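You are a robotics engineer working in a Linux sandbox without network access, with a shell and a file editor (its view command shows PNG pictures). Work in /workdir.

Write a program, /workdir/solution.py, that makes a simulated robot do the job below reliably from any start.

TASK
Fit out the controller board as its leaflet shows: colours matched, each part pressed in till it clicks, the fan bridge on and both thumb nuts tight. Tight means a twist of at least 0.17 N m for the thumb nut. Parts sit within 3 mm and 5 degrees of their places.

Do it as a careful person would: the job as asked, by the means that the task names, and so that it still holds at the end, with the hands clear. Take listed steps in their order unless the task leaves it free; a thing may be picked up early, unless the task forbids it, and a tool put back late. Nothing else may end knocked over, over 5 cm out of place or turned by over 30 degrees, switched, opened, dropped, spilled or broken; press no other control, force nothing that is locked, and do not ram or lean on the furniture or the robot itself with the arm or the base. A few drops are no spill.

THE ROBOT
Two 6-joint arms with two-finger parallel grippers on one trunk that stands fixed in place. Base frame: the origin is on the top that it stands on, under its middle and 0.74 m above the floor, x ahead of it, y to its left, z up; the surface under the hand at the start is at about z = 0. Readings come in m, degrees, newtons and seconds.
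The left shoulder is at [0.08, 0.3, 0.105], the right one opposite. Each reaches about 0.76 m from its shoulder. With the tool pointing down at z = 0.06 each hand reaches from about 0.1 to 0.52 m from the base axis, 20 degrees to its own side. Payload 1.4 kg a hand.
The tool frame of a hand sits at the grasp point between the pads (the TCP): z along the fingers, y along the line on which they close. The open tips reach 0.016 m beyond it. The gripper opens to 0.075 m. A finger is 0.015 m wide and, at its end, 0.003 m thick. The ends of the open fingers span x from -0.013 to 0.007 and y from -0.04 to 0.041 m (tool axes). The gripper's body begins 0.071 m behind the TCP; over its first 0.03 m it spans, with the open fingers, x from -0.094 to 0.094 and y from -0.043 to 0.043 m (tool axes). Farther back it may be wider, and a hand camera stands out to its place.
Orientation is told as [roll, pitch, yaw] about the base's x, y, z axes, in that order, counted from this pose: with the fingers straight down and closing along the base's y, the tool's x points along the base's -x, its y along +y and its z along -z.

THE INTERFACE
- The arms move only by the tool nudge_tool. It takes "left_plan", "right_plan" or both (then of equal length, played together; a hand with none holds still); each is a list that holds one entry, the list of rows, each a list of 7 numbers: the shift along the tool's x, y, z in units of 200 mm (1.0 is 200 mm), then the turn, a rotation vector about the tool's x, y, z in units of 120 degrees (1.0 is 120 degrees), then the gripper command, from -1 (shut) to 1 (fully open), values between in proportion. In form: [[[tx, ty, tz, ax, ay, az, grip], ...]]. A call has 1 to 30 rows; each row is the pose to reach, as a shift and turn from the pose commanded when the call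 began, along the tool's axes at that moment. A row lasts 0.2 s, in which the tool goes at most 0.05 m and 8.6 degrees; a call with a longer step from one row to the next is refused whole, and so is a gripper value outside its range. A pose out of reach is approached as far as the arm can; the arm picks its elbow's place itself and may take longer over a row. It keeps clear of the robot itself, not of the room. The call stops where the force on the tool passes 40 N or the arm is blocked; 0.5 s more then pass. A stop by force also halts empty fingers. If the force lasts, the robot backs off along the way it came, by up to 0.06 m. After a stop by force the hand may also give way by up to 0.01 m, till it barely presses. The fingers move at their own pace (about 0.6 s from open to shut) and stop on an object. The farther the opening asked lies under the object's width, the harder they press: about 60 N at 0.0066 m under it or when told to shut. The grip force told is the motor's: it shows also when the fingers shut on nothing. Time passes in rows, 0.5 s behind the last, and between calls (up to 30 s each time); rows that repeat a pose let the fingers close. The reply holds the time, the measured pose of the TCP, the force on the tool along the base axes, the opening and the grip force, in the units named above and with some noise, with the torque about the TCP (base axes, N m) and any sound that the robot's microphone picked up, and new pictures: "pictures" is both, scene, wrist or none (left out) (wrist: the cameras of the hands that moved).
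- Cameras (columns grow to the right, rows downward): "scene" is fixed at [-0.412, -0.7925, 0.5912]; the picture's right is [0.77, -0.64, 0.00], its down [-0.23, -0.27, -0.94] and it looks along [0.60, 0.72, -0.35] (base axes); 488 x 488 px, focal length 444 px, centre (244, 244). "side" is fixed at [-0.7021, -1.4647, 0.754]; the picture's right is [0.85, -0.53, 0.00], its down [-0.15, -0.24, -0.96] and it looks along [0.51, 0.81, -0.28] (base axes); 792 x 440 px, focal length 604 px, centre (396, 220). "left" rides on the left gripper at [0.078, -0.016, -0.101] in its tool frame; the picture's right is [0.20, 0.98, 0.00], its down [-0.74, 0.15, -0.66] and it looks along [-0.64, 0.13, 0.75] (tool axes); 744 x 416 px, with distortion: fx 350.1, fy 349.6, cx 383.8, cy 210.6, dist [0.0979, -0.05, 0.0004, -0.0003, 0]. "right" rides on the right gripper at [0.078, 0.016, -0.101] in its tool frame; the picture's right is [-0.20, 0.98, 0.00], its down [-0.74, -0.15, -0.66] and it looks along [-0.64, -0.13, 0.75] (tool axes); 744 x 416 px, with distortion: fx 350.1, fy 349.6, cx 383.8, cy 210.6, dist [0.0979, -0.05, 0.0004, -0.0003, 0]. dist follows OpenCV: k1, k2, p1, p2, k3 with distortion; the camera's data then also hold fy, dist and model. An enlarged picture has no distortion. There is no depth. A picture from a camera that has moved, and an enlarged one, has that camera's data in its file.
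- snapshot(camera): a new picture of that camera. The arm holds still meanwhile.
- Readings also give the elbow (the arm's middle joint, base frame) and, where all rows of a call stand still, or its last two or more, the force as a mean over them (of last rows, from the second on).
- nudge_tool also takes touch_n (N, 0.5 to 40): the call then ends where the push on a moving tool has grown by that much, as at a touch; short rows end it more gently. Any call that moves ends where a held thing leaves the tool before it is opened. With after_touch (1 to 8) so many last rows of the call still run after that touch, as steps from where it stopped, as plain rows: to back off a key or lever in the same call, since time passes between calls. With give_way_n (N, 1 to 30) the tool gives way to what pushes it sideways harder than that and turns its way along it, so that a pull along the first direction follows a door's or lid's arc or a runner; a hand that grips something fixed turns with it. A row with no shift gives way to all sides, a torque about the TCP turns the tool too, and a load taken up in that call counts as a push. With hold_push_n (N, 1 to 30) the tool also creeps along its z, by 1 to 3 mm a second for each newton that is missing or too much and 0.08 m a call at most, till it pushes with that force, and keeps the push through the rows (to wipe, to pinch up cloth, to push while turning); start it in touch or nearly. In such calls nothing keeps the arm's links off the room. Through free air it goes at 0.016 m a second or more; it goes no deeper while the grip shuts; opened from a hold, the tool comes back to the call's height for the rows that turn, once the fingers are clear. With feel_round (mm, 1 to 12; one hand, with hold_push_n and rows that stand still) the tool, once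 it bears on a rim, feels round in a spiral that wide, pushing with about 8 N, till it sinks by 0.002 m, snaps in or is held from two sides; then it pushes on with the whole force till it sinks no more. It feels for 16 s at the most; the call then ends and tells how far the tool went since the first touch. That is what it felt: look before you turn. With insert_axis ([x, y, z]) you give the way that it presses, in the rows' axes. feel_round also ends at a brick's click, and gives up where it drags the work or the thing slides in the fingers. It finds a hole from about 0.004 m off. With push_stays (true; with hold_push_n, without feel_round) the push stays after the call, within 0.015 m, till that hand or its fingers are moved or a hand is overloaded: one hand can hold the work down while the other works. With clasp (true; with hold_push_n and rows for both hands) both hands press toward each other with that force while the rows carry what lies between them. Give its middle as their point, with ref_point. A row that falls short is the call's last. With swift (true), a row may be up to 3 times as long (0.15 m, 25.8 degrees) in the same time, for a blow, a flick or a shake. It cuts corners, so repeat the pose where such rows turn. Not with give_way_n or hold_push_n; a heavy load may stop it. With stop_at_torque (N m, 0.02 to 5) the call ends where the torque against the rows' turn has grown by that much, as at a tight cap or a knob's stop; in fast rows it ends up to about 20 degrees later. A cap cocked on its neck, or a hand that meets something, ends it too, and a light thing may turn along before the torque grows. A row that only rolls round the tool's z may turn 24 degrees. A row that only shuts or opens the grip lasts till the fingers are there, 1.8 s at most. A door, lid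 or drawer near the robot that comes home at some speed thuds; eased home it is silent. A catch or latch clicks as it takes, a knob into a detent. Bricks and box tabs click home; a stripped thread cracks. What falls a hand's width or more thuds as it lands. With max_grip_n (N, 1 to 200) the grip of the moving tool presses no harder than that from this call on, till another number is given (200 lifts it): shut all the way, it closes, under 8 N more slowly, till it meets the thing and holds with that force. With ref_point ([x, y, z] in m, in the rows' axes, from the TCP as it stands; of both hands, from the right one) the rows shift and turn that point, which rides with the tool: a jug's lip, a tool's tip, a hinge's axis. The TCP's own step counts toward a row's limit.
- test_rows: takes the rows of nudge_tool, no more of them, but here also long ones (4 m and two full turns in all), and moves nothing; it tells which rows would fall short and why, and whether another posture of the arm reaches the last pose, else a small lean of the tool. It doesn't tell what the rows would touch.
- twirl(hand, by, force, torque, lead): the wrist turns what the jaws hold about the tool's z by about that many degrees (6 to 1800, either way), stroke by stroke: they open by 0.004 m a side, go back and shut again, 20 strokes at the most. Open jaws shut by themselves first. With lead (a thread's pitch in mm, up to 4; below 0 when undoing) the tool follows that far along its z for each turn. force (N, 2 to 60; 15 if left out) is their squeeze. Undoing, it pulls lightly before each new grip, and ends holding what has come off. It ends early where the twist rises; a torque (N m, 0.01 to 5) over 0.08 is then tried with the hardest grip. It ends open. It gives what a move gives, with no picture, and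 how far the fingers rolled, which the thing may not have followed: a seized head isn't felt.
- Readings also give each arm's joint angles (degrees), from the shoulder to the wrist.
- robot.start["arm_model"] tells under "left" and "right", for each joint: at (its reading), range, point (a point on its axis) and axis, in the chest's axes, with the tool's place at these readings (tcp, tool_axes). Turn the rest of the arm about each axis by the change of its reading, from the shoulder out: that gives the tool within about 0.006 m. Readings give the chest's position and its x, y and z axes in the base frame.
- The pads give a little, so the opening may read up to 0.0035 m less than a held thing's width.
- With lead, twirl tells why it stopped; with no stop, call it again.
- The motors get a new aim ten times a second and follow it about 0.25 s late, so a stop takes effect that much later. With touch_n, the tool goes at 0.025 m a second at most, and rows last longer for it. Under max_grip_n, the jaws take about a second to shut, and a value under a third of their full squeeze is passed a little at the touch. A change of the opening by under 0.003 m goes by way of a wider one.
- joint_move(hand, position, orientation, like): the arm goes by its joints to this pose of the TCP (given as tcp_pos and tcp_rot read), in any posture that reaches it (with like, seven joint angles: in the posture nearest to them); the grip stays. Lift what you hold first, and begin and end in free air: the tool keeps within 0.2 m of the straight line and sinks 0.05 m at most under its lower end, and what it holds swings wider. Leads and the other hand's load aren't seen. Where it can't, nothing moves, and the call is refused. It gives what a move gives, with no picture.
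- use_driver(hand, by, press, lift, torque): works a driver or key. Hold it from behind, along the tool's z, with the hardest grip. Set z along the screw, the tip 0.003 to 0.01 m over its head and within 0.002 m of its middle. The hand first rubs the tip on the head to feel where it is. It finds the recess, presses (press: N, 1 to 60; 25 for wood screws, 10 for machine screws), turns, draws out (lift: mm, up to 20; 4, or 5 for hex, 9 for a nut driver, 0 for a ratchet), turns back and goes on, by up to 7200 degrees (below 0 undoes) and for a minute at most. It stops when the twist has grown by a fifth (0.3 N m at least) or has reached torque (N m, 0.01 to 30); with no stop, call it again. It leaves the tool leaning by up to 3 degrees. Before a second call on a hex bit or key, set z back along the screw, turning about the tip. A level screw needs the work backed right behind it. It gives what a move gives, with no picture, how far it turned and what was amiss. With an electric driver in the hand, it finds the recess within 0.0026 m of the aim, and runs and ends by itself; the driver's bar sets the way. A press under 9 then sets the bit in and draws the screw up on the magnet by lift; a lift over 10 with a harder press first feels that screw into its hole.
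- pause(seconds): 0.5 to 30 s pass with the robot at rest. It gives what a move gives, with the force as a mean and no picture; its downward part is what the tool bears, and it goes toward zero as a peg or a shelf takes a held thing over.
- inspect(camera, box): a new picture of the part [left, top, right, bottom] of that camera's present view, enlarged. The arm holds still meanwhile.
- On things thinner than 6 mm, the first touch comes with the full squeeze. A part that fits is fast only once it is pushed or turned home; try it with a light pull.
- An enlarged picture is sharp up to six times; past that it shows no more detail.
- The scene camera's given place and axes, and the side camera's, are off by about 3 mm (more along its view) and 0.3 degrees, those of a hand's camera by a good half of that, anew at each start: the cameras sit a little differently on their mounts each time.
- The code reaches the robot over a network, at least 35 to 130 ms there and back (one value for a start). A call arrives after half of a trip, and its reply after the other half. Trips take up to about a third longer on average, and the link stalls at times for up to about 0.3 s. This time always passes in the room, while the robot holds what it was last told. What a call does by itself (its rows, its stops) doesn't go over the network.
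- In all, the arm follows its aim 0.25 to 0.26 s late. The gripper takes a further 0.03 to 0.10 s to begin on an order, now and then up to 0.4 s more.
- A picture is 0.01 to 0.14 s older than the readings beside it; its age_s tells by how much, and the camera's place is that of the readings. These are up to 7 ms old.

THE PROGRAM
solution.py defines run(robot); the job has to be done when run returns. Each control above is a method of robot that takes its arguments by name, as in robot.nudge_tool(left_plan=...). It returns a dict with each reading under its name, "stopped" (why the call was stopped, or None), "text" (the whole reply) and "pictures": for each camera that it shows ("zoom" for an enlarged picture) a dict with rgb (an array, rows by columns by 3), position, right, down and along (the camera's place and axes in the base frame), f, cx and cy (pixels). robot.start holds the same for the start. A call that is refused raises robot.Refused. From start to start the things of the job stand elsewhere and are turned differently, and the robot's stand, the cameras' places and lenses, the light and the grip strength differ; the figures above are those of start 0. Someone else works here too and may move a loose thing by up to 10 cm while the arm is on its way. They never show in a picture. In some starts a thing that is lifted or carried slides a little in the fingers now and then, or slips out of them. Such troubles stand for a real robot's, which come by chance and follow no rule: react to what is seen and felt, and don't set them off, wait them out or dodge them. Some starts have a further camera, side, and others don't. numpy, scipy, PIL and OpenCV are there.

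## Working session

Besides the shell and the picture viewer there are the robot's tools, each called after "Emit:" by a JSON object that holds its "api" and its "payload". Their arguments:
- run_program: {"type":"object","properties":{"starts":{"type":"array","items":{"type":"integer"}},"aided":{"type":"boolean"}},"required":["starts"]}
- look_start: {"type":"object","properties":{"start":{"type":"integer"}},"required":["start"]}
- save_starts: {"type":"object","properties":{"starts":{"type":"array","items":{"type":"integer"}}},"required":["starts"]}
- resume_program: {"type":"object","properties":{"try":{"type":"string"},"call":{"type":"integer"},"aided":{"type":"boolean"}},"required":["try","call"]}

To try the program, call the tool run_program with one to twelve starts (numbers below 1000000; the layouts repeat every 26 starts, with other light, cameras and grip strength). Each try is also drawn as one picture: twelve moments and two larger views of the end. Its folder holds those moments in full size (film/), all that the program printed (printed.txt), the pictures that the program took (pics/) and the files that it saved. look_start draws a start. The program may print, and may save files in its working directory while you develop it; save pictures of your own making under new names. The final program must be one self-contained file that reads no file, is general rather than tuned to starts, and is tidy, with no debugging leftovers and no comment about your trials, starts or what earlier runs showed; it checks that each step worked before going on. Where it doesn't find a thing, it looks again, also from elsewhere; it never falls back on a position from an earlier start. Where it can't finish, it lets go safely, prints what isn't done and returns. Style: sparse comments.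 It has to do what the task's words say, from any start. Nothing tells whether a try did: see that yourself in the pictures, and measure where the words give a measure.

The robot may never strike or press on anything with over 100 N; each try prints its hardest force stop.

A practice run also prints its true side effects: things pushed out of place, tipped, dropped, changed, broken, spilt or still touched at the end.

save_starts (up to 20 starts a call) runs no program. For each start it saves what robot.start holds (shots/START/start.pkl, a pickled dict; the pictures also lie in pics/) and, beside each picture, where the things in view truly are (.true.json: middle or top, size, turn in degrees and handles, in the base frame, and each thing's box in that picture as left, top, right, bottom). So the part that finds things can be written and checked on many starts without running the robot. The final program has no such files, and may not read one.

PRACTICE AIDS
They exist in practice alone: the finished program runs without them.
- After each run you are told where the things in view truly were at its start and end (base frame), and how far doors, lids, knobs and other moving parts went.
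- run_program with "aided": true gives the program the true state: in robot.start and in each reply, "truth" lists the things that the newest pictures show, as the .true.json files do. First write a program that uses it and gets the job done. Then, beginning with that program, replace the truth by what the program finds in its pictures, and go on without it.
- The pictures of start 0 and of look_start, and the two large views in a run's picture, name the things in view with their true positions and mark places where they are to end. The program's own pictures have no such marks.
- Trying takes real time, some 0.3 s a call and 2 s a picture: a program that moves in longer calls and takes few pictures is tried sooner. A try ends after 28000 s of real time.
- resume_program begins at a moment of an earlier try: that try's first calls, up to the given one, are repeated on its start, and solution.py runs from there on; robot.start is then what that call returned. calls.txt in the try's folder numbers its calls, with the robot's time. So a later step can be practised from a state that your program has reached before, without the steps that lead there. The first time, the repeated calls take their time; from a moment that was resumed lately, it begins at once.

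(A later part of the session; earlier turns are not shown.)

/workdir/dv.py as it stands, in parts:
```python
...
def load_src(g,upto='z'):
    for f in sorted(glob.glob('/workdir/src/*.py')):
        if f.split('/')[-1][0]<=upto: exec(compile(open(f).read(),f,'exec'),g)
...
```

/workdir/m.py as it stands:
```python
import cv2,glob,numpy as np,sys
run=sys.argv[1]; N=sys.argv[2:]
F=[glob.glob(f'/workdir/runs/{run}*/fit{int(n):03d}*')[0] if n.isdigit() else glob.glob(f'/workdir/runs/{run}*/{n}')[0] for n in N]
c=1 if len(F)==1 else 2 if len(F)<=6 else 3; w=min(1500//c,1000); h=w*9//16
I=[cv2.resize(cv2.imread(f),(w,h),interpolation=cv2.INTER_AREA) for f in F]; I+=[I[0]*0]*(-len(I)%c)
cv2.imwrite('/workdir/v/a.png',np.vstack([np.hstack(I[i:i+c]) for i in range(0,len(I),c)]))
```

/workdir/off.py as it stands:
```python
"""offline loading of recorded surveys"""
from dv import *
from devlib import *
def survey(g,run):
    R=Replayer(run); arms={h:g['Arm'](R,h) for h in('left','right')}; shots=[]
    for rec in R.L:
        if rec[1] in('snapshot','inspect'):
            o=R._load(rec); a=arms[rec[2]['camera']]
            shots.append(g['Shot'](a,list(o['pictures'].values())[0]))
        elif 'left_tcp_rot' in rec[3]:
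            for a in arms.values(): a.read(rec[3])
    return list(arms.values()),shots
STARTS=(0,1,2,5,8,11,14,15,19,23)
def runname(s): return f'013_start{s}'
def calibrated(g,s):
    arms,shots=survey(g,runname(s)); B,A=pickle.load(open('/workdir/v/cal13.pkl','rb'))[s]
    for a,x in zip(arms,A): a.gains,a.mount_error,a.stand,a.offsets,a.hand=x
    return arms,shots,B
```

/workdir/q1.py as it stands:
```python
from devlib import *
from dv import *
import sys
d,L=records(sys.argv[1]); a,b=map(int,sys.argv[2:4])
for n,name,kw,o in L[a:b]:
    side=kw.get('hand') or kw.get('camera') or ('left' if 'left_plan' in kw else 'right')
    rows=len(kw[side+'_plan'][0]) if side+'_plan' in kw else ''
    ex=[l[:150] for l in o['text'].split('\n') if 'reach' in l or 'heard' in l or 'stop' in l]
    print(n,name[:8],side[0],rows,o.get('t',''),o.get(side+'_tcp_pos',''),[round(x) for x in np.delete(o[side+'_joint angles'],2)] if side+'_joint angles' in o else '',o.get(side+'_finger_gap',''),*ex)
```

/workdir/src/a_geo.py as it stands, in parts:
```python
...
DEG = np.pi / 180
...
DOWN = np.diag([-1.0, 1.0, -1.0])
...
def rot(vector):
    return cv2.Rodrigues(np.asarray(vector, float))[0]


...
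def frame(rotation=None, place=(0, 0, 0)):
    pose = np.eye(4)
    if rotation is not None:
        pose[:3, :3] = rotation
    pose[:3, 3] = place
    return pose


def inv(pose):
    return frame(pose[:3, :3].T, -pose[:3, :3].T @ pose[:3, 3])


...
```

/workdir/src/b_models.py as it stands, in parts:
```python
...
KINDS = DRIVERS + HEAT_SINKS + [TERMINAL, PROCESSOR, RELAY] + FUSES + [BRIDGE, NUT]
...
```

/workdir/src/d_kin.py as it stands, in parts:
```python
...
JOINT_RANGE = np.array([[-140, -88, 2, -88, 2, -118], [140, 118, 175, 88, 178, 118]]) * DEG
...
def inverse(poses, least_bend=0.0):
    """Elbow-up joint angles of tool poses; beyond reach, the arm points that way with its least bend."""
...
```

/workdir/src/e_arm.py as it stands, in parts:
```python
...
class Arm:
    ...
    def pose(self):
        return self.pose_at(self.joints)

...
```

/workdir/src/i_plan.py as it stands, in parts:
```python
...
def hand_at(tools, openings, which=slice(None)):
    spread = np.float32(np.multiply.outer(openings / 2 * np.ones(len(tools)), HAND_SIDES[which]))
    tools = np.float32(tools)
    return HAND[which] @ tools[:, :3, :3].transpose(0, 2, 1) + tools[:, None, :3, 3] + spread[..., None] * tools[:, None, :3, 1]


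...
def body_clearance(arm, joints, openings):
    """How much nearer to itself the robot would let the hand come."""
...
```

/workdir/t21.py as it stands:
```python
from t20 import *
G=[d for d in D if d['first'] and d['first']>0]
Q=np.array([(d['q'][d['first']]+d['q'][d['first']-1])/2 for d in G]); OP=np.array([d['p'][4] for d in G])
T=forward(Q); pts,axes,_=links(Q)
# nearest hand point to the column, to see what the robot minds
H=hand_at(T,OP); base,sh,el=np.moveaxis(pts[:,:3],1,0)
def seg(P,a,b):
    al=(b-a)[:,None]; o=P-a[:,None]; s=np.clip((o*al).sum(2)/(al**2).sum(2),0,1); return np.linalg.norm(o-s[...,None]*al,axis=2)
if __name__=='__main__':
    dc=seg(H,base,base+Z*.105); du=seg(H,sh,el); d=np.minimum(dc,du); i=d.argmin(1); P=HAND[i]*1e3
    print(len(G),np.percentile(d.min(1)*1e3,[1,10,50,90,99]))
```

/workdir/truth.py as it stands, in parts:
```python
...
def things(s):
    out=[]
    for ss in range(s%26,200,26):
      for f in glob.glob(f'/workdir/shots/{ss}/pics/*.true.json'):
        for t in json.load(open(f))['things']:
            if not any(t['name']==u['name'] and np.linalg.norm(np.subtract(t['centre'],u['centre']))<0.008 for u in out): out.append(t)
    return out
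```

View /workdir/v/a.png

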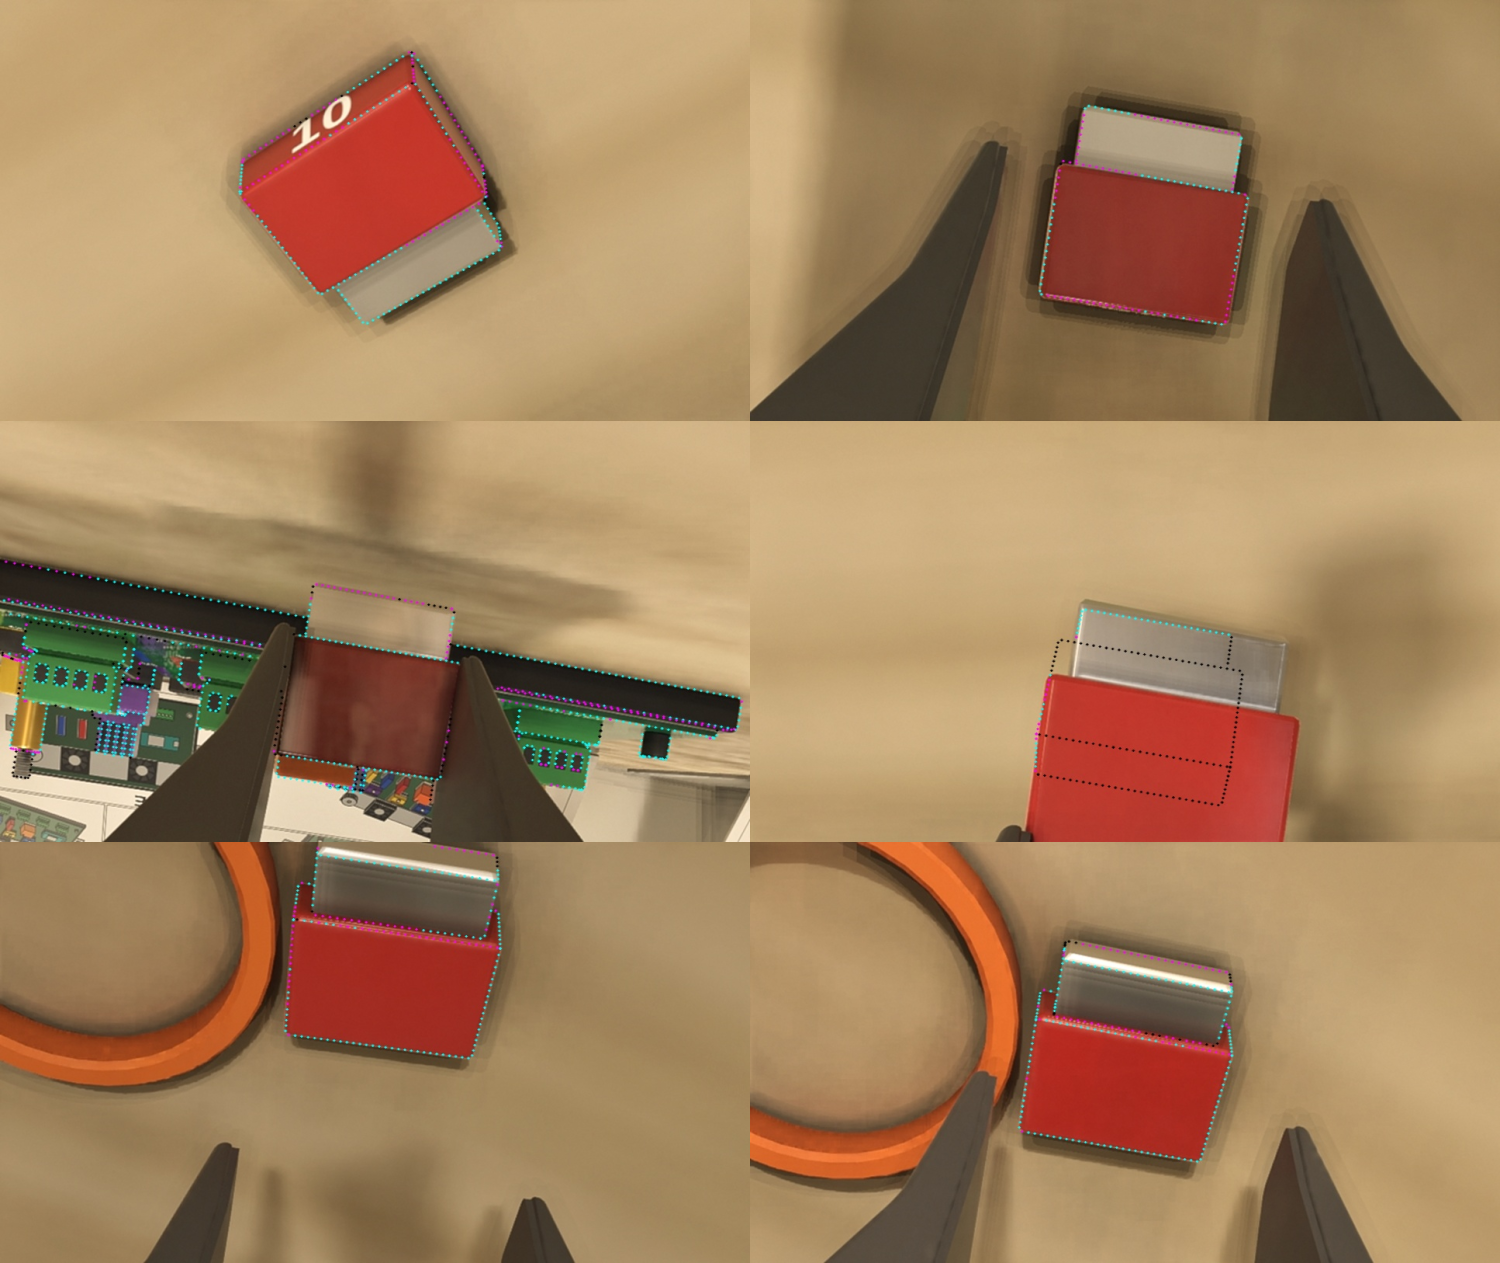

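```bash
cd /workdir && grep -n -A62 "CHECKPOINT 3 " runs/026_start66/log.txt | cut -c1-200
```

```text
30:[126 273s 330] CHECKPOINT 3 call 126
31-[128 276s 332]     every row is in reach
32-[128 276s 332] plan purple driver module left (0, 0, -1, 20, -26) final False cost 6.1
33-[130 282s 336] examine 10 purple driver module 0.91 0.75 [-2.3 -1.3  1.2  0.   0.   0.1]
34-[131 284s 336] TROUBLE purple driver module Halted('out of reach')
35-[135 291s 342]     every row is in reach
36-[135 291s 342] plan purple driver module left (0, 1, -1, 20, 26) final False cost 6.4
37-[138 302s 348] examine 11 purple driver module 0.95 0.79 [ 0.7  1.3 -0.2 -0.1  0.  -0.3]
38-[140 307s 350] picked [0.3 0.6 0.6] gap 0.021 w 0.033
39-[140 307s 350] TROUBLE purple driver module Failed('the grasp missed')
40-[145 314s 355]     every row is in reach
41-[145 314s 355] plan purple driver module left (0, 1, -1, 30, 26) final False cost 6.5
42-[147 318s 358] examine 12 purple driver module 0.93 0.79 [-10.2   8.6   0.1   0.   -0.    3.7]
43-[148 318s 360]     left hand would fall short: row 2, 3, 4 (row 2: the arm would meet the robot's body; short by 0.008 m and 2.0 degrees; another posture of the arm reaches the last pose)
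44-[148 318s 360]   refused left (0, 1, -1, 30, 26) 7.9
45-[150 322s 361]     every row is in reach
46-[150 322s 361] plan purple driver module left (0, 1, -1, 20, 34) final False cost 8.5
47-[152 326s 364] examine 13 purple driver module 0.91 0.75 [-0.5  0.4  0.2  0.   0.   0.1]
48-[154 332s 366] picked [0.9 0.8 0.3] gap 0.0001 w 0.033
49-[154 332s 366] TROUBLE purple driver module Failed('the grasp missed')
50-[159 338s 371]     left hand would fall short: row 2, 3, 4, 5, 6 (row 2: the arm would meet the robot's body; short by 0.002 m and 5.0 degrees; another posture of the arm reaches the last pose)
51-[159 338s 371]   refused left (0, 1, -1, 30, 18) 8.5
52-[161 340s 372]     left hand would fall short: row 4 (row 4: the arm would meet the robot's body; short by 0.02 m and 0.0 degrees; no clear posture reaches the last pose from here; it does with the
53-[161 340s 372]   refused left (0, 1, -1, 30, 34) 9.1
54-[162 340s 372]     left hand would fall short: row 4 (row 4: the arm would meet the robot's body; short by 0.004 m and 0.0 degrees; no clear posture reaches the last pose from here; it does with th
55-[162 340s 372]   refused left (0, 1, -1, 10, 34) 10.3
56-[164 342s 372]     left hand would fall short: row 29, 30 (row 29: the arm would meet the robot's body; short by 0.015 m and 3.0 degrees; no clear posture reaches the last pose from here)
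57-[164 342s 372]   refused left (0, 0, -1, 30, -26) 10.9
58-[165 342s 373]     left hand would fall short: row 30 (row 30: the arm would meet the robot's body; short by 0.036 m and 0.0 degrees; no clear posture reaches the last pose from here)
59-[165 342s 373]   refused left (0, 0, -1, 10, -26) 11.4
60-[167 343s 373]     left hand would fall short: row 29, 30 (row 29: the arm would meet the robot's body; short by 0.006 m and 1.0 degrees; no clear posture reaches the last pose from here)
61-[167 343s 373]   refused left (0, 0, -1, 20, -34) 11.9
62-[168 343s 374]     left hand would fall short: row 29, 30 (row 29: the arm would meet the robot's body; short by 0.01 m and 2.0 degrees; no clear posture reaches the last pose from here)
63-[168 343s 374]   refused left (0, 0, -1, 30, -34) 12.5
64-[169 343s 374]     left hand would fall short: row 30 (row 30: the arm would meet the robot's body; short by 0.029 m and 0.0 degrees; no clear posture reaches the last pose from here)
65-[169 343s 374]   refused left (0, 0, -1, 10, -34) 12.9
66-[171 345s 375]     left hand would fall short: row 30 (row 30: the arm would meet the robot's body; short by 0.035 m and 0.0 degrees; no clear posture reaches the last pose from here)
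67-[171 345s 375]   refused left (0, 0, -1, 0, -26) 14.0
68-[173 346s 375]     left hand would fall short: row 29, 30 (row 29: the arm would meet the robot's body; short by 0.012 m and 2.0 degrees; no clear posture reaches the last pose from here)
69-[173 346s 375]   refused left (0, 0, -1, 20, -18) 22.6
70-[175 348s 376]     left hand would fall short: row 29, 30 (row 29: the arm would meet the robot's body; short by 0.009 m and 0.0 degrees; no clear posture reaches the last pose from here)
71-[175 348s 376]   refused left (0, 0, -1, 0, 0) 23.2
72-[177 350s 377]     left hand would fall short: row 30 (row 30: the arm would meet the robot's body; short by 0.04 m and 0.0 degrees; no clear posture reaches the last pose from here)
73-[177 350s 377]   refused left (0, 0, -1, 10, -18) 23.2
74-[178 350s 377]     left hand would fall short: row 29, 30 (row 29: the arm would meet the robot's body; short by 0.012 m and 2.0 degrees; no clear posture reaches the last pose from here)
75-[178 350s 377]   refused left (0, 0, -1, 30, -18) 23.3
76-[180 351s 378]     left hand would fall short: row 29, 30 (row 29: the arm would meet the robot's body; short by 0.01 m and 1.0 degrees; no clear posture reaches the last pose from here)
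77-[180 351s 378]   refused left (0, 0, -1, 20, -10) 24.0
78-[182 352s 378]     left hand would fall short: row 29, 30 (row 29: the arm would meet the robot's body; short by 0.011 m and 1.0 degrees; no clear posture reaches the last pose from here)
79-[182 352s 378]   refused left (0, 0, -1, 10, 0) 24.2
80-[183 352s 379]     left hand would fall short: row 29, 30 (row 29: the arm would meet the robot's body; short by 0.008 m and 1.0 degrees; no clear posture reaches the last pose from here)
81-[183 352s 379]   refused left (0, 0, -1, 30, 0) 24.3
82-[184 352s 379]     left hand would fall short: row 29, 30 (row 29: the arm would meet the robot's body; short by 0.011 m and 1.0 degrees; no clear posture reaches the last pose from here)
83-[184 352s 379]   refused left (0, 0, -1, 10, 0) 24.3
84-[185 352s 379]     left hand would fall short: row 29, 30 (row 29: the arm would meet the robot's body; short by 0.01 m and 1.0 degrees; no clear posture reaches the last pose from here)
85-[185 352s 379]   refused left (0, 0, -1, 30, 0) 24.6
86-[187 354s 380]     left hand would fall short: row 29, 30 (row 29: the arm would meet the robot's body; short by 0.014 m and 1.0 degrees; no clear posture reaches the last pose from here)
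87-[187 354s 380]   refused left (0, 0, -1, 10, -10) 24.7
88-[188 354s 380]     left hand would fall short: row 29, 30 (row 29: the arm would meet the robot's body; short by 0.011 m and 2.0 degrees; no clear posture reaches the last pose from here)
89-[188 354s 380]   refused left (0, 0, -1, 30, -10) 24.7
90-[190 356s 381]     left hand would fall short: row 29, 30 (row 29: the arm would meet the robot's body; short by 0.01 m and 0.0 degrees; no clear posture reaches the last pose from here)
91-[190 356s 381]   refused left (0, 0, -1, 0, 0) 25.1
92-[192 357s 381]     left hand would fall short: row 2, 3, 4, 5, 6, 7, 8 (row 2: the arm would meet the robot's body; short by 0.001 m and 3.0 degrees; another posture of the arm reaches the last pos
```

```bash
cd /workdir && python q1.py 026_start66 120 160 | cut -c1-260; cat truth.py; cat t12.py
```

```text
120 nudge_to l 23 267.3 [0.3679, 0.276, 0.0426] [5, 9, 113, 46, 92, 5] 0.0218
121 nudge_to l 2 268.3 [0.3675, 0.2756, 0.0397] [5, 10, 113, 46, 92, 5] 0.0218 heard: snap
122 nudge_to l 2 269.3 [0.3678, 0.2761, 0.0402] [5, 9, 113, 46, 92, 5] 0.0218
123 inspect l     
124 nudge_to l 1 270.5 [0.368, 0.2765, 0.0404] [4, 9, 113, 46, 92, 5] 0.0218
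125 nudge_to l 3 271.9 [0.3679, 0.2763, 0.0404] [4, 9, 113, 46, 92, 5] 0.0296
126 nudge_to l 3 273.1 [0.3659, 0.2762, 0.0617] [5, 8, 109, 51, 92, 5] 0.0296
127 nudge_to l 3 276.1 [0.3661, 0.2763, 0.0619] [4, 8, 109, 51, 92, 5] 0.0436
128 test_row l 18     every row is in reach
129 nudge_to l 26 282.1 [0.1333, 0.3802, 0.0504] [-15, -4, 137, 76, 97, -63] 0.0436
130 inspect l     
131 nudge_to l 12 283.6 [0.1333, 0.38, 0.0506] [-14, -4, 137, 76, 97, -63] 0.0436 left hand out of reach, approached as far as the arm can: row 1 (row 1: the arm would meet the robot's body; short by 0.004 m and 0.0 degrees)
132 joint_mo l  284.4 [0.1333, 0.3801, 0.0505] [-14, -4, 137, 76, 97, -63] 0.0436
133 nudge_to l 3 285.6 [0.1315, 0.3802, 0.0746] [-15, -6, 133, 83, 97, -63] 0.0436
134 nudge_to l 3 290.6 [0.1317, 0.3801, 0.0747] [-15, -6, 133, 83, 97, -63] 0.0549
135 test_row l 30     every row is in reach
136 nudge_to l 30 297.6 [0.2666, 0.3977, 0.1858] [-28, -5, 95, 84, 92, 25] 0.0549
137 nudge_to l 18 301.8 [0.1297, 0.3797, 0.0536] [-28, -2, 133, 74, 109, 25] 0.0549
138 inspect l     
139 nudge_to l 12 305.8 [0.1298, 0.3816, 0.029] [-29, 2, 136, 67, 109, 24] 0.0549
140 nudge_to l 3 307.4 [0.1298, 0.3814, 0.0301] [-29, 2, 136, 67, 109, 24] 0.021
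141 nudge_to l 1 308.2 [0.1297, 0.3815, 0.0304] [-29, 2, 136, 67, 109, 24] 0.021
142 nudge_to l 3 309.6 [0.1296, 0.3815, 0.0304] [-29, 2, 136, 67, 109, 24] 0.0291
143 nudge_to l 3 310.8 [0.1295, 0.3815, 0.053] [-29, -1, 133, 73, 109, 24] 0.0291
144 nudge_to l 3 314.2 [0.1298, 0.3816, 0.0532] [-29, -1, 133, 73, 109, 24] 0.0549
145 test_row l 4     every row is in reach
146 nudge_to l 14 317.9 [0.128, 0.3808, 0.0508] [-32, 8, 130, 76, 107, 24] 0.0549
147 inspect l     
148 test_row l 4     left hand would fall short: row 2, 3, 4 (row 2: the arm would meet the robot's body; short by 0.008 m and 2.0 degrees; another posture of the arm reac
149 nudge_to l 3 321.9 [0.1282, 0.3807, 0.0508] [-32, 8, 130, 76, 107, 24] 0.0622
150 test_row l 4     every row is in reach
151 nudge_to l 14 325.5 [0.1203, 0.3889, 0.0571] [-29, 1, 132, 76, 114, 32] 0.0622
152 inspect l     
153 nudge_to l 12 330.0 [0.1202, 0.3907, 0.033] [-30, 4, 135, 69, 115, 31] 0.0622
154 nudge_to l 3 331.6 [0.1196, 0.3902, 0.0347] [-30, 4, 135, 70, 115, 31] 0.0001
155 nudge_to l 1 332.4 [0.1196, 0.3901, 0.0348] [-30, 4, 135, 70, 115, 31] 0.0001
156 nudge_to l 3 333.8 [0.1196, 0.3902, 0.0348] [-30, 4, 135, 70, 115, 31] 0.0078
157 nudge_to l 3 335.0 [0.1185, 0.3893, 0.0572] [-30, 2, 133, 76, 115, 31] 0.0078
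158 nudge_to l 3 338.5 [0.1185, 0.389, 0.0578] [-30, 2, 132, 76, 115, 32] 0.05
159 test_row l 6     left hand would fall short: row 2, 3, 4, 5, 6 (row 2: the arm would meet the robot's body; short by 0.002 m and 5.0 degrees; another posture of the ar
import json,glob,numpy as np
def things(s):
    out=[]
    for ss in range(s%26,200,26):
      for f in glob.glob(f'/workdir/shots/{ss}/pics/*.true.json'):
        for t in json.load(open(f))['things']:
            if not any(t['name']==u['name'] and np.linalg.norm(np.subtract(t['centre'],u['centre']))<0.008 for u in out): out.append(t)
    return out
from off import *
import sys
load_src(globals(),'j'); dev=print
INV=pickle.load(open('v/inv13.pkl','rb')); K={k.name:k for k in KINDS}; ims=[]
for s in map(int,sys.argv[1:]):
    arms,shots,B=calibrated(globals(),s); U,clutter=INV[s]; U=[[K[n],P] for n,P in U]; done=[]; t0=time.time()
    for S in SEATS:
        k=S.kind; c=[u for u in U if u[0] is k and not any(u is d for d in done)]
        if not c: continue
        u=min(c,key=lambda u:u[1][:3,3]@B[:3,0]); G=Ground(clutter,[(BOARD.shape,B)]+[(ARM_FOOT,a.foot) for a in arms]+[(v[0].shape,v[1]) for v in U if v is not u])
        for i in range(4):
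            t=time.time(); M=G.plan(arms,k,u[1],B@S.pose,set())
            if not M: print(s,k.name,'NONE'); break
            m=M[0]; T=m.source@m.grasp.tool; c=body_clearance(m.arm,m.arm.joints_for(T[None]),m.grasp.opening)[0]
            if m.cost>3 or i: print(s,'  '*i,k.name,u[1][:2,3].round(2).tolist(),round(u[1][2,2],2),'cost',round(m.cost,1),m.final,m.arm.side,m.grasp.key,'clear',round(c*1e3),round(time.time()-t),'s')
            if m.final: break
            r=max(k.rests,key=lambda r:max(((r@tn)[2,:3]@m.target[2,:3]) for tn in k.turns)); tn=max(k.turns,key=lambda tn:(r@tn)[2,:3]@m.target[2,:3])
            R=Rotation.align_vectors(Z,m.target[:3,:3]@(r@tn)[2,:3])[0].as_matrix()@m.target[:3,:3]
            u[1]=shifted(lying(k,R),apply(m.target,k.shape.centre)*[1,1,0])
        done.append(u); u[1]=B@S.pose
```

```bash
cd /workdir && cat > t29.py <<'E'
from truth import *
T=things(14); print(T[0])
for s in range(26):
    T=things(s); out=[]
    for t in T:
        x,y,z=t['centre']; r=np.hypot(x-.06,abs(y)-.3); ro=np.hypot(x-.06,abs(y)+.3)
        if any(w in t['name'] for w in ('driver','sink','terminal','fuse','relay','processor','bridge','nut')) and 'tray' not in t['name'] and (r<.125 or r>.52):
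            out.append(f"{t['name'][:13]} ({x:.3f},{y:.3f}) r={r:.3f} az={np.degrees(np.arctan2(abs(y)-.3,x-.06)):.0f} turn={t.get('turn')}")
    print(s,len(T),'; '.join(out))
E
python t29.py; python m.py 026_start66 10 11 12 13
```

```text
{'name': 'fan bridge', 'centre': [0.192, 0.227, 0.007], 'size': [0.222, 0.04, 0.014], 'yaw': -82.0, 'tilt': 0, 'foot_top_z': [0.0, 0.014], 'box': [427, 321, 521, 366]}
0 17 
1 17 terminal bloc (0.153,-0.353) r=0.107 az=30 turn=None; processor mod (0.495,-0.004) r=0.526 az=-34 turn=None; red fuse (0.612,-0.357) r=0.555 az=6 turn=None; terminal bloc (0.149,-0.271) r=0.094 az=-18 turn=None
2 16 
3 16 terminal bloc (0.153,-0.249) r=0.106 az=-29 turn=None
4 16 blue driver m (0.507,-0.001) r=0.538 az=-34 turn=None
5 16 yellow driver (0.180,0.333) r=0.124 az=15 turn=None; purple heat s (0.149,0.258) r=0.098 az=-25 turn=None; terminal bloc (0.564,-0.159) r=0.523 az=-16 turn=None
6 16 red fuse (0.138,-0.317) r=0.080 az=12 turn=None
7 16 red driver mo (0.135,0.374) r=0.105 az=45 turn=None; purple driver (0.170,0.287) r=0.111 az=-7 turn=None
8 16 red heat sink (0.179,0.322) r=0.121 az=10 turn=None; terminal bloc (0.157,0.234) r=0.117 az=-34 turn=None
9 16 terminal bloc (0.135,-0.268) r=0.082 az=-23 turn=None
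10 16 
11 16 
12 16 processor mod (0.513,-0.015) r=0.535 az=-32 turn=None; red fuse (0.159,-0.313) r=0.100 az=7 turn=None
13 16 
14 16 red heat sink (0.129,0.310) r=0.070 az=8 turn=None; purple driver (0.131,0.375) r=0.103 az=47 turn=None
15 16 
16 16 blue driver m (0.166,0.273) r=0.109 az=-14 turn=None; blue heat sin (0.500,0.632) r=0.551 az=37 turn=None; terminal bloc (0.145,0.224) r=0.114 az=-42 turn=None
17 16 
18 16 blue fuse (0.592,-0.240) r=0.535 az=-6 turn=None
19 16 terminal bloc (0.123,-0.351) r=0.081 az=39 turn=None
20 16 terminal bloc (0.183,-0.310) r=0.123 az=5 turn=None
21 16 terminal bloc (0.158,0.278) r=0.100 az=-13 turn=None; red fuse (0.548,-0.042) r=0.552 az=-28 turn=None
22 16 terminal bloc (0.515,0.037) r=0.526 az=-30 turn=None; relay (0.550,-0.010) r=0.569 az=-31 turn=None
23 16 red driver mo (0.500,0.013) r=0.525 az=-33 turn=None
24 16 
25 16 
```

View /workdir/v/a.png

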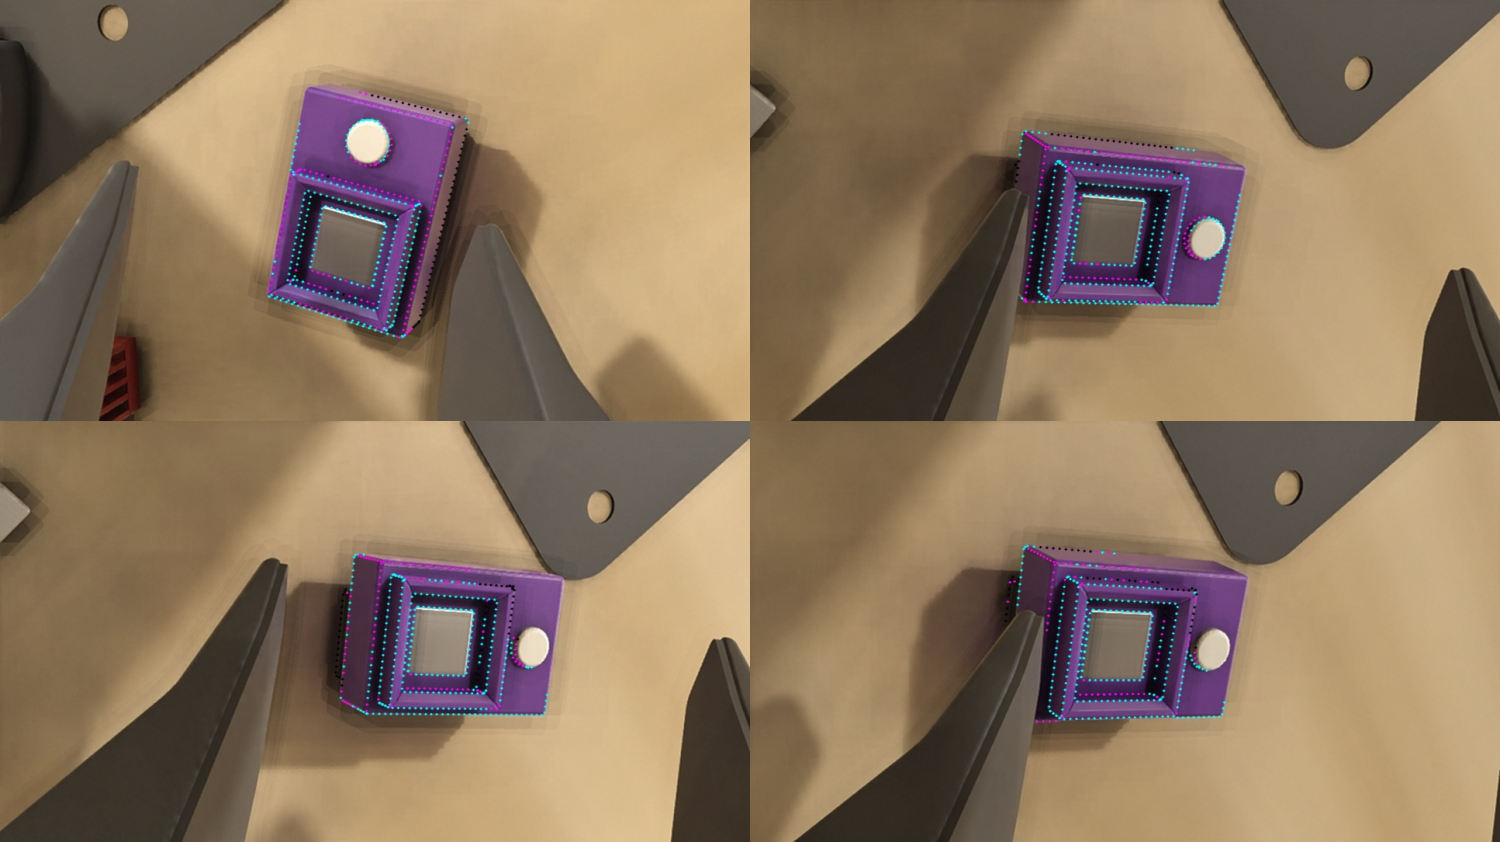

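```bash
cd /workdir && cat off.py devlib.py | head -120; cat x4.py | head -60; cat t27.py
```

```text
"""offline loading of recorded surveys"""
from dv import *
from devlib import *
def survey(g,run):
    R=Replayer(run); arms={h:g['Arm'](R,h) for h in('left','right')}; shots=[]
    for rec in R.L:
        if rec[1] in('snapshot','inspect'):
            o=R._load(rec); a=arms[rec[2]['camera']]
            shots.append(g['Shot'](a,list(o['pictures'].values())[0]))
        elif 'left_tcp_rot' in rec[3]:
            for a in arms.values(): a.read(rec[3])
    return list(arms.values()),shots
STARTS=(0,1,2,5,8,11,14,15,19,23)
def runname(s): return f'013_start{s}'
def calibrated(g,s):
    arms,shots=survey(g,runname(s)); B,A=pickle.load(open('/workdir/v/cal13.pkl','rb'))[s]
    for a,x in zip(arms,A): a.gains,a.mount_error,a.stand,a.offsets,a.hand=x
    return arms,shots,B
"""dev helpers: record / replay of robot replies"""
import pickle,glob,os,cv2,numpy as np,time
class Recorder:
    def __init__(s,robot,n0=0):
        s._r=robot; s.start=robot.start; s.Refused=robot.Refused; s.f=open('replies.pkl','wb'); s.n=n0; s.t=0; s.real=0; s._dump('start',{},robot.start)
    def _dump(s,name,kw,o):
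        o={k:v for k,v in dict(o).items()}
        o['pictures']={c:{k:v for k,v in p.items() if k!='rgb'} for c,p in (o.get('pictures') or {}).items()}
        pickle.dump((s.n,name,kw,o),s.f); s.f.flush()
    def __getattr__(s,name):
        def call(**kw):
            t=time.time(); s.n+=1; o=getattr(s._r,name)(**kw); s.real+=time.time()-t; s.t=o.get('t',s.t); s._dump(name,kw,o); return o
        return call
def records(run):
    d=sorted(glob.glob(f'/workdir/runs/{run}*'))[0]; f=open(d+'/replies.pkl','rb'); out=[]
    while True:
        try: out.append(pickle.load(f))
        except EOFError: return d,out
class EndOfLog(BaseException): pass
class Replayer:
    class Refused(Exception): pass
    def __init__(s,run):
        s.d,s.L=records(run); s.i=0; s.n=0; s.t=0; s.real=0; s.files={}
        for c in('left','right','zoom'):
            F=sorted(glob.glob(f'{s.d}/pics/*_{c}.png'),key=lambda f:int(f.split('/')[-1].split('_')[0]))
            s.files.update(zip([(r[0],c) for r in s.L if c in r[3]['pictures']],F))
        s.start=s._load(s.L[0])
    def _load(s,rec):
        n,name,kw,o=rec; o=dict(o); o['pictures']={c:dict(p) for c,p in o['pictures'].items()}
        for c,p in o['pictures'].items():
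            if c in('scene','side'): continue
            im=cv2.imread(s.files[n,c]); p['rgb']=im[...,::-1].copy()
        s.n=n; s.t=o.get('t',s.t); return o
    def __getattr__(s,name):
        def call(**kw):
            s.i+=1
            if s.i>=len(s.L) or s.L[s.i][1]!=name: raise EndOfLog(f'{s.i} {name}')
            return s._load(s.L[s.i])
        return call
import pickle,re,sys
sys.path.insert(0,'/workdir')
import devlib
def dev(*a): pass
def run(robot):
    arm=Arm(robot,'left'); arm.anchor(); out=[]; rng=np.random.default_rng(0)
    def probe(az,t,u,psi,op,z):
        R=np.linspace(0.19,0.03,27)
        turn=rot(Z*az*DEG)@rot(Y*t*DEG)@rot(X*u*DEG)@rot(Z*psi*DEG)@DOWN
        d=rot(Z*az*DEG)@X
        q=inverse(np.array([frame(turn,d*r+Z*z) for r in R])); ok=((q>JOINT_RANGE[0]+DEG)&(q<JOINT_RANGE[1]-DEG)).all(1)&(np.abs(q[:,0]-az*DEG)<80*DEG)
        if ok.sum()<5: return
        i=ok.argmax(); n=int(np.cumprod(ok[i:]).sum()); q=q[i:i+n]; R=R[i:i+n]
        lead=[np.r_[q[0,0],20*DEG,90*DEG,75*DEG,q[0,4:]],(np.r_[q[0,0],20*DEG,90*DEG,75*DEG,q[0,4:]]+q[0])/2]
        arm.opening=op
        try: text=robot.test_rows(left_plan=[arm.rows(lead+list(q)).tolist()])['text']
        except robot.Refused as e: text='REFUSED '+str(e)
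        out.append(dict(p=(az,t,u,psi,op,z),q=q,R=R,text=text))
    for op in (.03,.055,.012):
        arm.grip(op); arm.grip(op)
        for t in (0,15,30,40,50) if op==.03 else ():
            for psi in range(-110,111,10): probe(0,t,0,psi,.03,.012)
        for _ in range(700):
            probe(rng.uniform(-80,80),rng.uniform(-10,55),rng.uniform(-35,35),rng.uniform(-140,140),op,rng.uniform(.005,.06))
    pickle.dump(out,open('probe.pkl','wb')); print(len(out))
from t21 import *
class A: sign=1; foot=frame(place=(.06,.3,0))
e=body_clearance(A,Q,OP)/MM; print(len(e),np.percentile(e,[.2,1,10,50,90,99,99.8]))
for lo,hi in((-120,-80),(-80,-45),(-45,-15),(-15,15),(15,45),(45,80),(80,120)):
    m=(Q[:,5]/DEG>lo)&(Q[:,5]/DEG<hi); print(lo,hi,np.percentile(e[m],[1,10,50,90,99]))
```

```bash
cd /workdir && cat > t30.py <<'E'
from off import *
from truth import things
load_src(globals(),'j'); dev=print
K={k.name:k for k in KINDS}
class A:
    def __init__(s,sign): s.sign=sign; s.foot=frame(place=(.06,.3*sign,0))
def rough(kind,pose,maxd):
    w,d,low,high,_=kind.grips[0]; out=[]
    for yaw in range(0,360,10):
        dl=(yaw+45)%90-45
        if abs(dl)>maxd: continue
        for lean in range(-50,36,5):
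            for skew in range(-36,37,6):
                R=rot(Z*yaw*DEG)@rot(X*skew*DEG)@DOWN@rot(Y*lean*DEG)
                c=rot(Z*yaw*DEG)@Y; width=abs(c[0])*w+abs(c[1])*d
                s=abs(skew)*DEG
                if width>.06: continue
                # tip height of the lower finger
                tipz=high-(0.005+width*np.sin(s))/np.cos(s)
                op=(width+.008)/np.cos(s)
                tipz=min(tipz,high-.007)
                mid=tipz+width/2*np.tan(s)
                T=frame(R,[0,0,mid]-R@[0,0,.016])
                pts=hand_at(T[None],op)[0]
                if pts[:,2].min()<.001: continue
                out.append((dl,lean,skew,op,pose@T))
    return out
for s,name in((14,'red heat'),(14,'purple driver'),(19,'terminal'),(9,'terminal'),(6,'red fuse'),(7,'red driver'),(1,'terminal'),(5,'purple heat'),(12,'red fuse'),(21,'terminal')):
    t=min((t for t in things(s) if t['name'].startswith(name)),key=lambda t:np.hypot(t['centre'][0]-.06,abs(t['centre'][1])-.3))
    k=[k for k in KINDS if k.name.startswith(name)][0]; P=frame(rot(Z*t['yaw']*DEG),[*t['centre'][:2],0]); a=A(np.sign(P[1,3]))
    for maxd in(0,20,45):
        C=rough(k,P,maxd); q=inverse(inv(a.foot)@np.array([c[4] for c in C])); ok=((q>JOINT_RANGE[0]+3*DEG)&(q<JOINT_RANGE[1]-3*DEG)).all(1)
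        cl=np.where(ok,body_clearance(a,q,np.array([c[3] for c in C])),-1)
        print(s,name,t['yaw'],maxd,[(round(cl[i]*1e3),*C[i][:3],round(C[i][3]*1e3),(q[i]/DEG).round().astype(int).tolist()) for i in np.argsort(-cl)[:2]])
E
python t30.py
```

```text
14 red heat 147.0 0 [(21, 0, 35, 18, 23, [31, 12, 137, 70, 91, -31]), (21, 0, 30, 18, 23, [29, 7, 138, 69, 90, -33])]
14 red heat 147.0 20 [(25, -20, 35, 18, 27, [17, 13, 135, 70, 87, -26]), (24, -20, 30, 18, 27, [15, 8, 137, 69, 86, -28])]
14 red heat 147.0 45 [(25, -20, 35, 18, 27, [17, 13, 135, 70, 87, -26]), (24, -20, 30, 18, 27, [15, 8, 137, 69, 86, -28])]
14 purple driver -136.0 0 [(22, 0, 35, -12, 32, [-3, 6, 142, 66, 74, 42]), (21, 0, 25, -18, 33, [7, 1, 141, 67, 80, 54])]
14 purple driver -136.0 20 [(25, 20, 35, -12, 42, [10, 11, 136, 68, 79, 36]), (24, 20, 30, -12, 42, [12, 6, 137, 67, 80, 39])]
14 purple driver -136.0 45 [(26, 30, 30, -12, 45, [18, 8, 135, 68, 82, 35]), (25, 30, 25, -12, 45, [21, 3, 137, 67, 84, 38])]
19 terminal 98.0 0 [(18, 0, 20, 24, 34, [-30, 4, 137, 70, 85, -43]), (16, 0, 15, 24, 34, [-33, 0, 139, 69, 83, -46])]
19 terminal 98.0 20 [(18, 0, 20, 24, 34, [-30, 4, 137, 70, 85, -43]), (18, 10, 35, 18, 35, [-12, 13, 135, 71, 94, -34])]
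19 terminal 98.0 45 [(18, 0, 20, 24, 34, [-30, 4, 137, 70, 85, -43]), (18, 10, 35, 18, 35, [-12, 13, 135, 71, 94, -34])]
9 terminal 166.0 0 [(33, 0, 35, -24, 24, [12, 17, 131, 73, 93, 35]), (33, 0, 35, -18, 23, [9, 14, 132, 72, 90, 29])]
9 terminal 166.0 20 [(35, 10, 35, -24, 28, [18, 17, 131, 73, 95, 32]), (35, 10, 35, -18, 27, [16, 15, 132, 72, 93, 26])]
9 terminal 166.0 45 [(35, 10, 35, -24, 28, [18, 17, 131, 73, 95, 32]), (35, 10, 35, -18, 27, [16, 15, 132, 72, 93, 26])]
6 red fuse -7.0 0 [(24, 0, 30, -30, 42, [9, 13, 134, 72, 106, 30]), (23, 0, 15, 36, 21, [18, 5, 137, 76, 90, -70])]
6 red fuse -7.0 20 [(29, -20, 35, -24, 42, [-9, 16, 131, 74, 98, 29]), (29, -10, 35, -24, 42, [-2, 16, 131, 73, 100, 26])]
6 red fuse -7.0 45 [(29, -20, 35, -24, 42, [-9, 16, 131, 74, 98, 29]), (29, -10, 35, -24, 42, [-2, 16, 131, 73, 100, 26])]
7 red driver 27.0 0 [(19, 0, 5, -18, 33, [17, -14, 144, 68, 88, 80]), (19, 0, 10, -18, 33, [11, -12, 145, 68, 85, 75])]
7 red driver 27.0 20 [(23, 20, 35, -12, 42, [-1, 8, 140, 66, 75, 41]), (22, 20, 30, -12, 42, [2, 3, 141, 66, 77, 45])]
7 red driver 27.0 45 [(26, 40, 25, -12, 48, [16, 3, 137, 66, 83, 40]), (26, -40, 15, -12, 49, [27, -5, 139, 65, 89, 42])]
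1 terminal 129.0 0 [(38, 0, 30, -30, 25, [-7, 16, 132, 74, 88, 51]), (37, 0, 25, -30, 25, [-4, 12, 133, 73, 90, 54])]
1 terminal 129.0 20 [(40, 20, 35, -18, 30, [-3, 16, 131, 72, 87, 33]), (40, 20, 30, -24, 32, [2, 14, 131, 72, 91, 40])]
1 terminal 129.0 45 [(47, 40, 35, -18, 35, [10, 17, 129, 73, 92, 27]), (45, 40, 30, -18, 35, [12, 12, 131, 71, 93, 28])]
5 purple heat 123.0 0 [(47, 0, 35, 18, 23, [1, 16, 132, 71, 95, -36]), (46, 0, 35, 12, 22, [3, 13, 133, 70, 98, -31])]
5 purple heat 123.0 20 [(49, -20, 35, 18, 27, [-11, 18, 129, 72, 90, -30]), (48, -10, 35, 18, 25, [-5, 17, 130, 72, 93, -33])]
5 purple heat 123.0 45 [(49, -20, 35, 18, 27, [-11, 18, 129, 72, 90, -30]), (48, -10, 35, 18, 25, [-5, 17, 130, 72, 93, -33])]
12 red fuse 38.0 0 [(49, 0, 35, -36, 21, [-18, 25, 123, 80, 94, 48]), (48, 0, 35, -30, 20, [-20, 21, 125, 78, 93, 43])]
12 red fuse 38.0 20 [(50, 20, 35, -30, 30, [-8, 22, 124, 78, 98, 37]), (50, 20, 35, -24, 29, [-10, 19, 125, 76, 96, 31])]
12 red fuse 38.0 45 [(52, 30, 35, -30, 35, [-2, 22, 125, 77, 101, 34]), (51, 30, 30, -30, 35, [0, 18, 127, 75, 102, 35])]
21 terminal 80.0 0 [(41, 0, 30, 30, 25, [27, 13, 136, 72, 98, -59]), (40, 0, 15, -30, 25, [-37, 5, 135, 72, 90, 67])]
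21 terminal 80.0 20 [(47, 20, 35, 18, 36, [-8, 19, 127, 73, 87, -25]), (44, 20, 30, 18, 36, [-10, 14, 129, 71, 85, -26])]
21 terminal 80.0 45 [(55, 30, 35, 18, 36, [-2, 18, 128, 73, 89, -28]), (53, 40, 35, 18, 36, [4, 17, 129, 73, 92, -32])]
```

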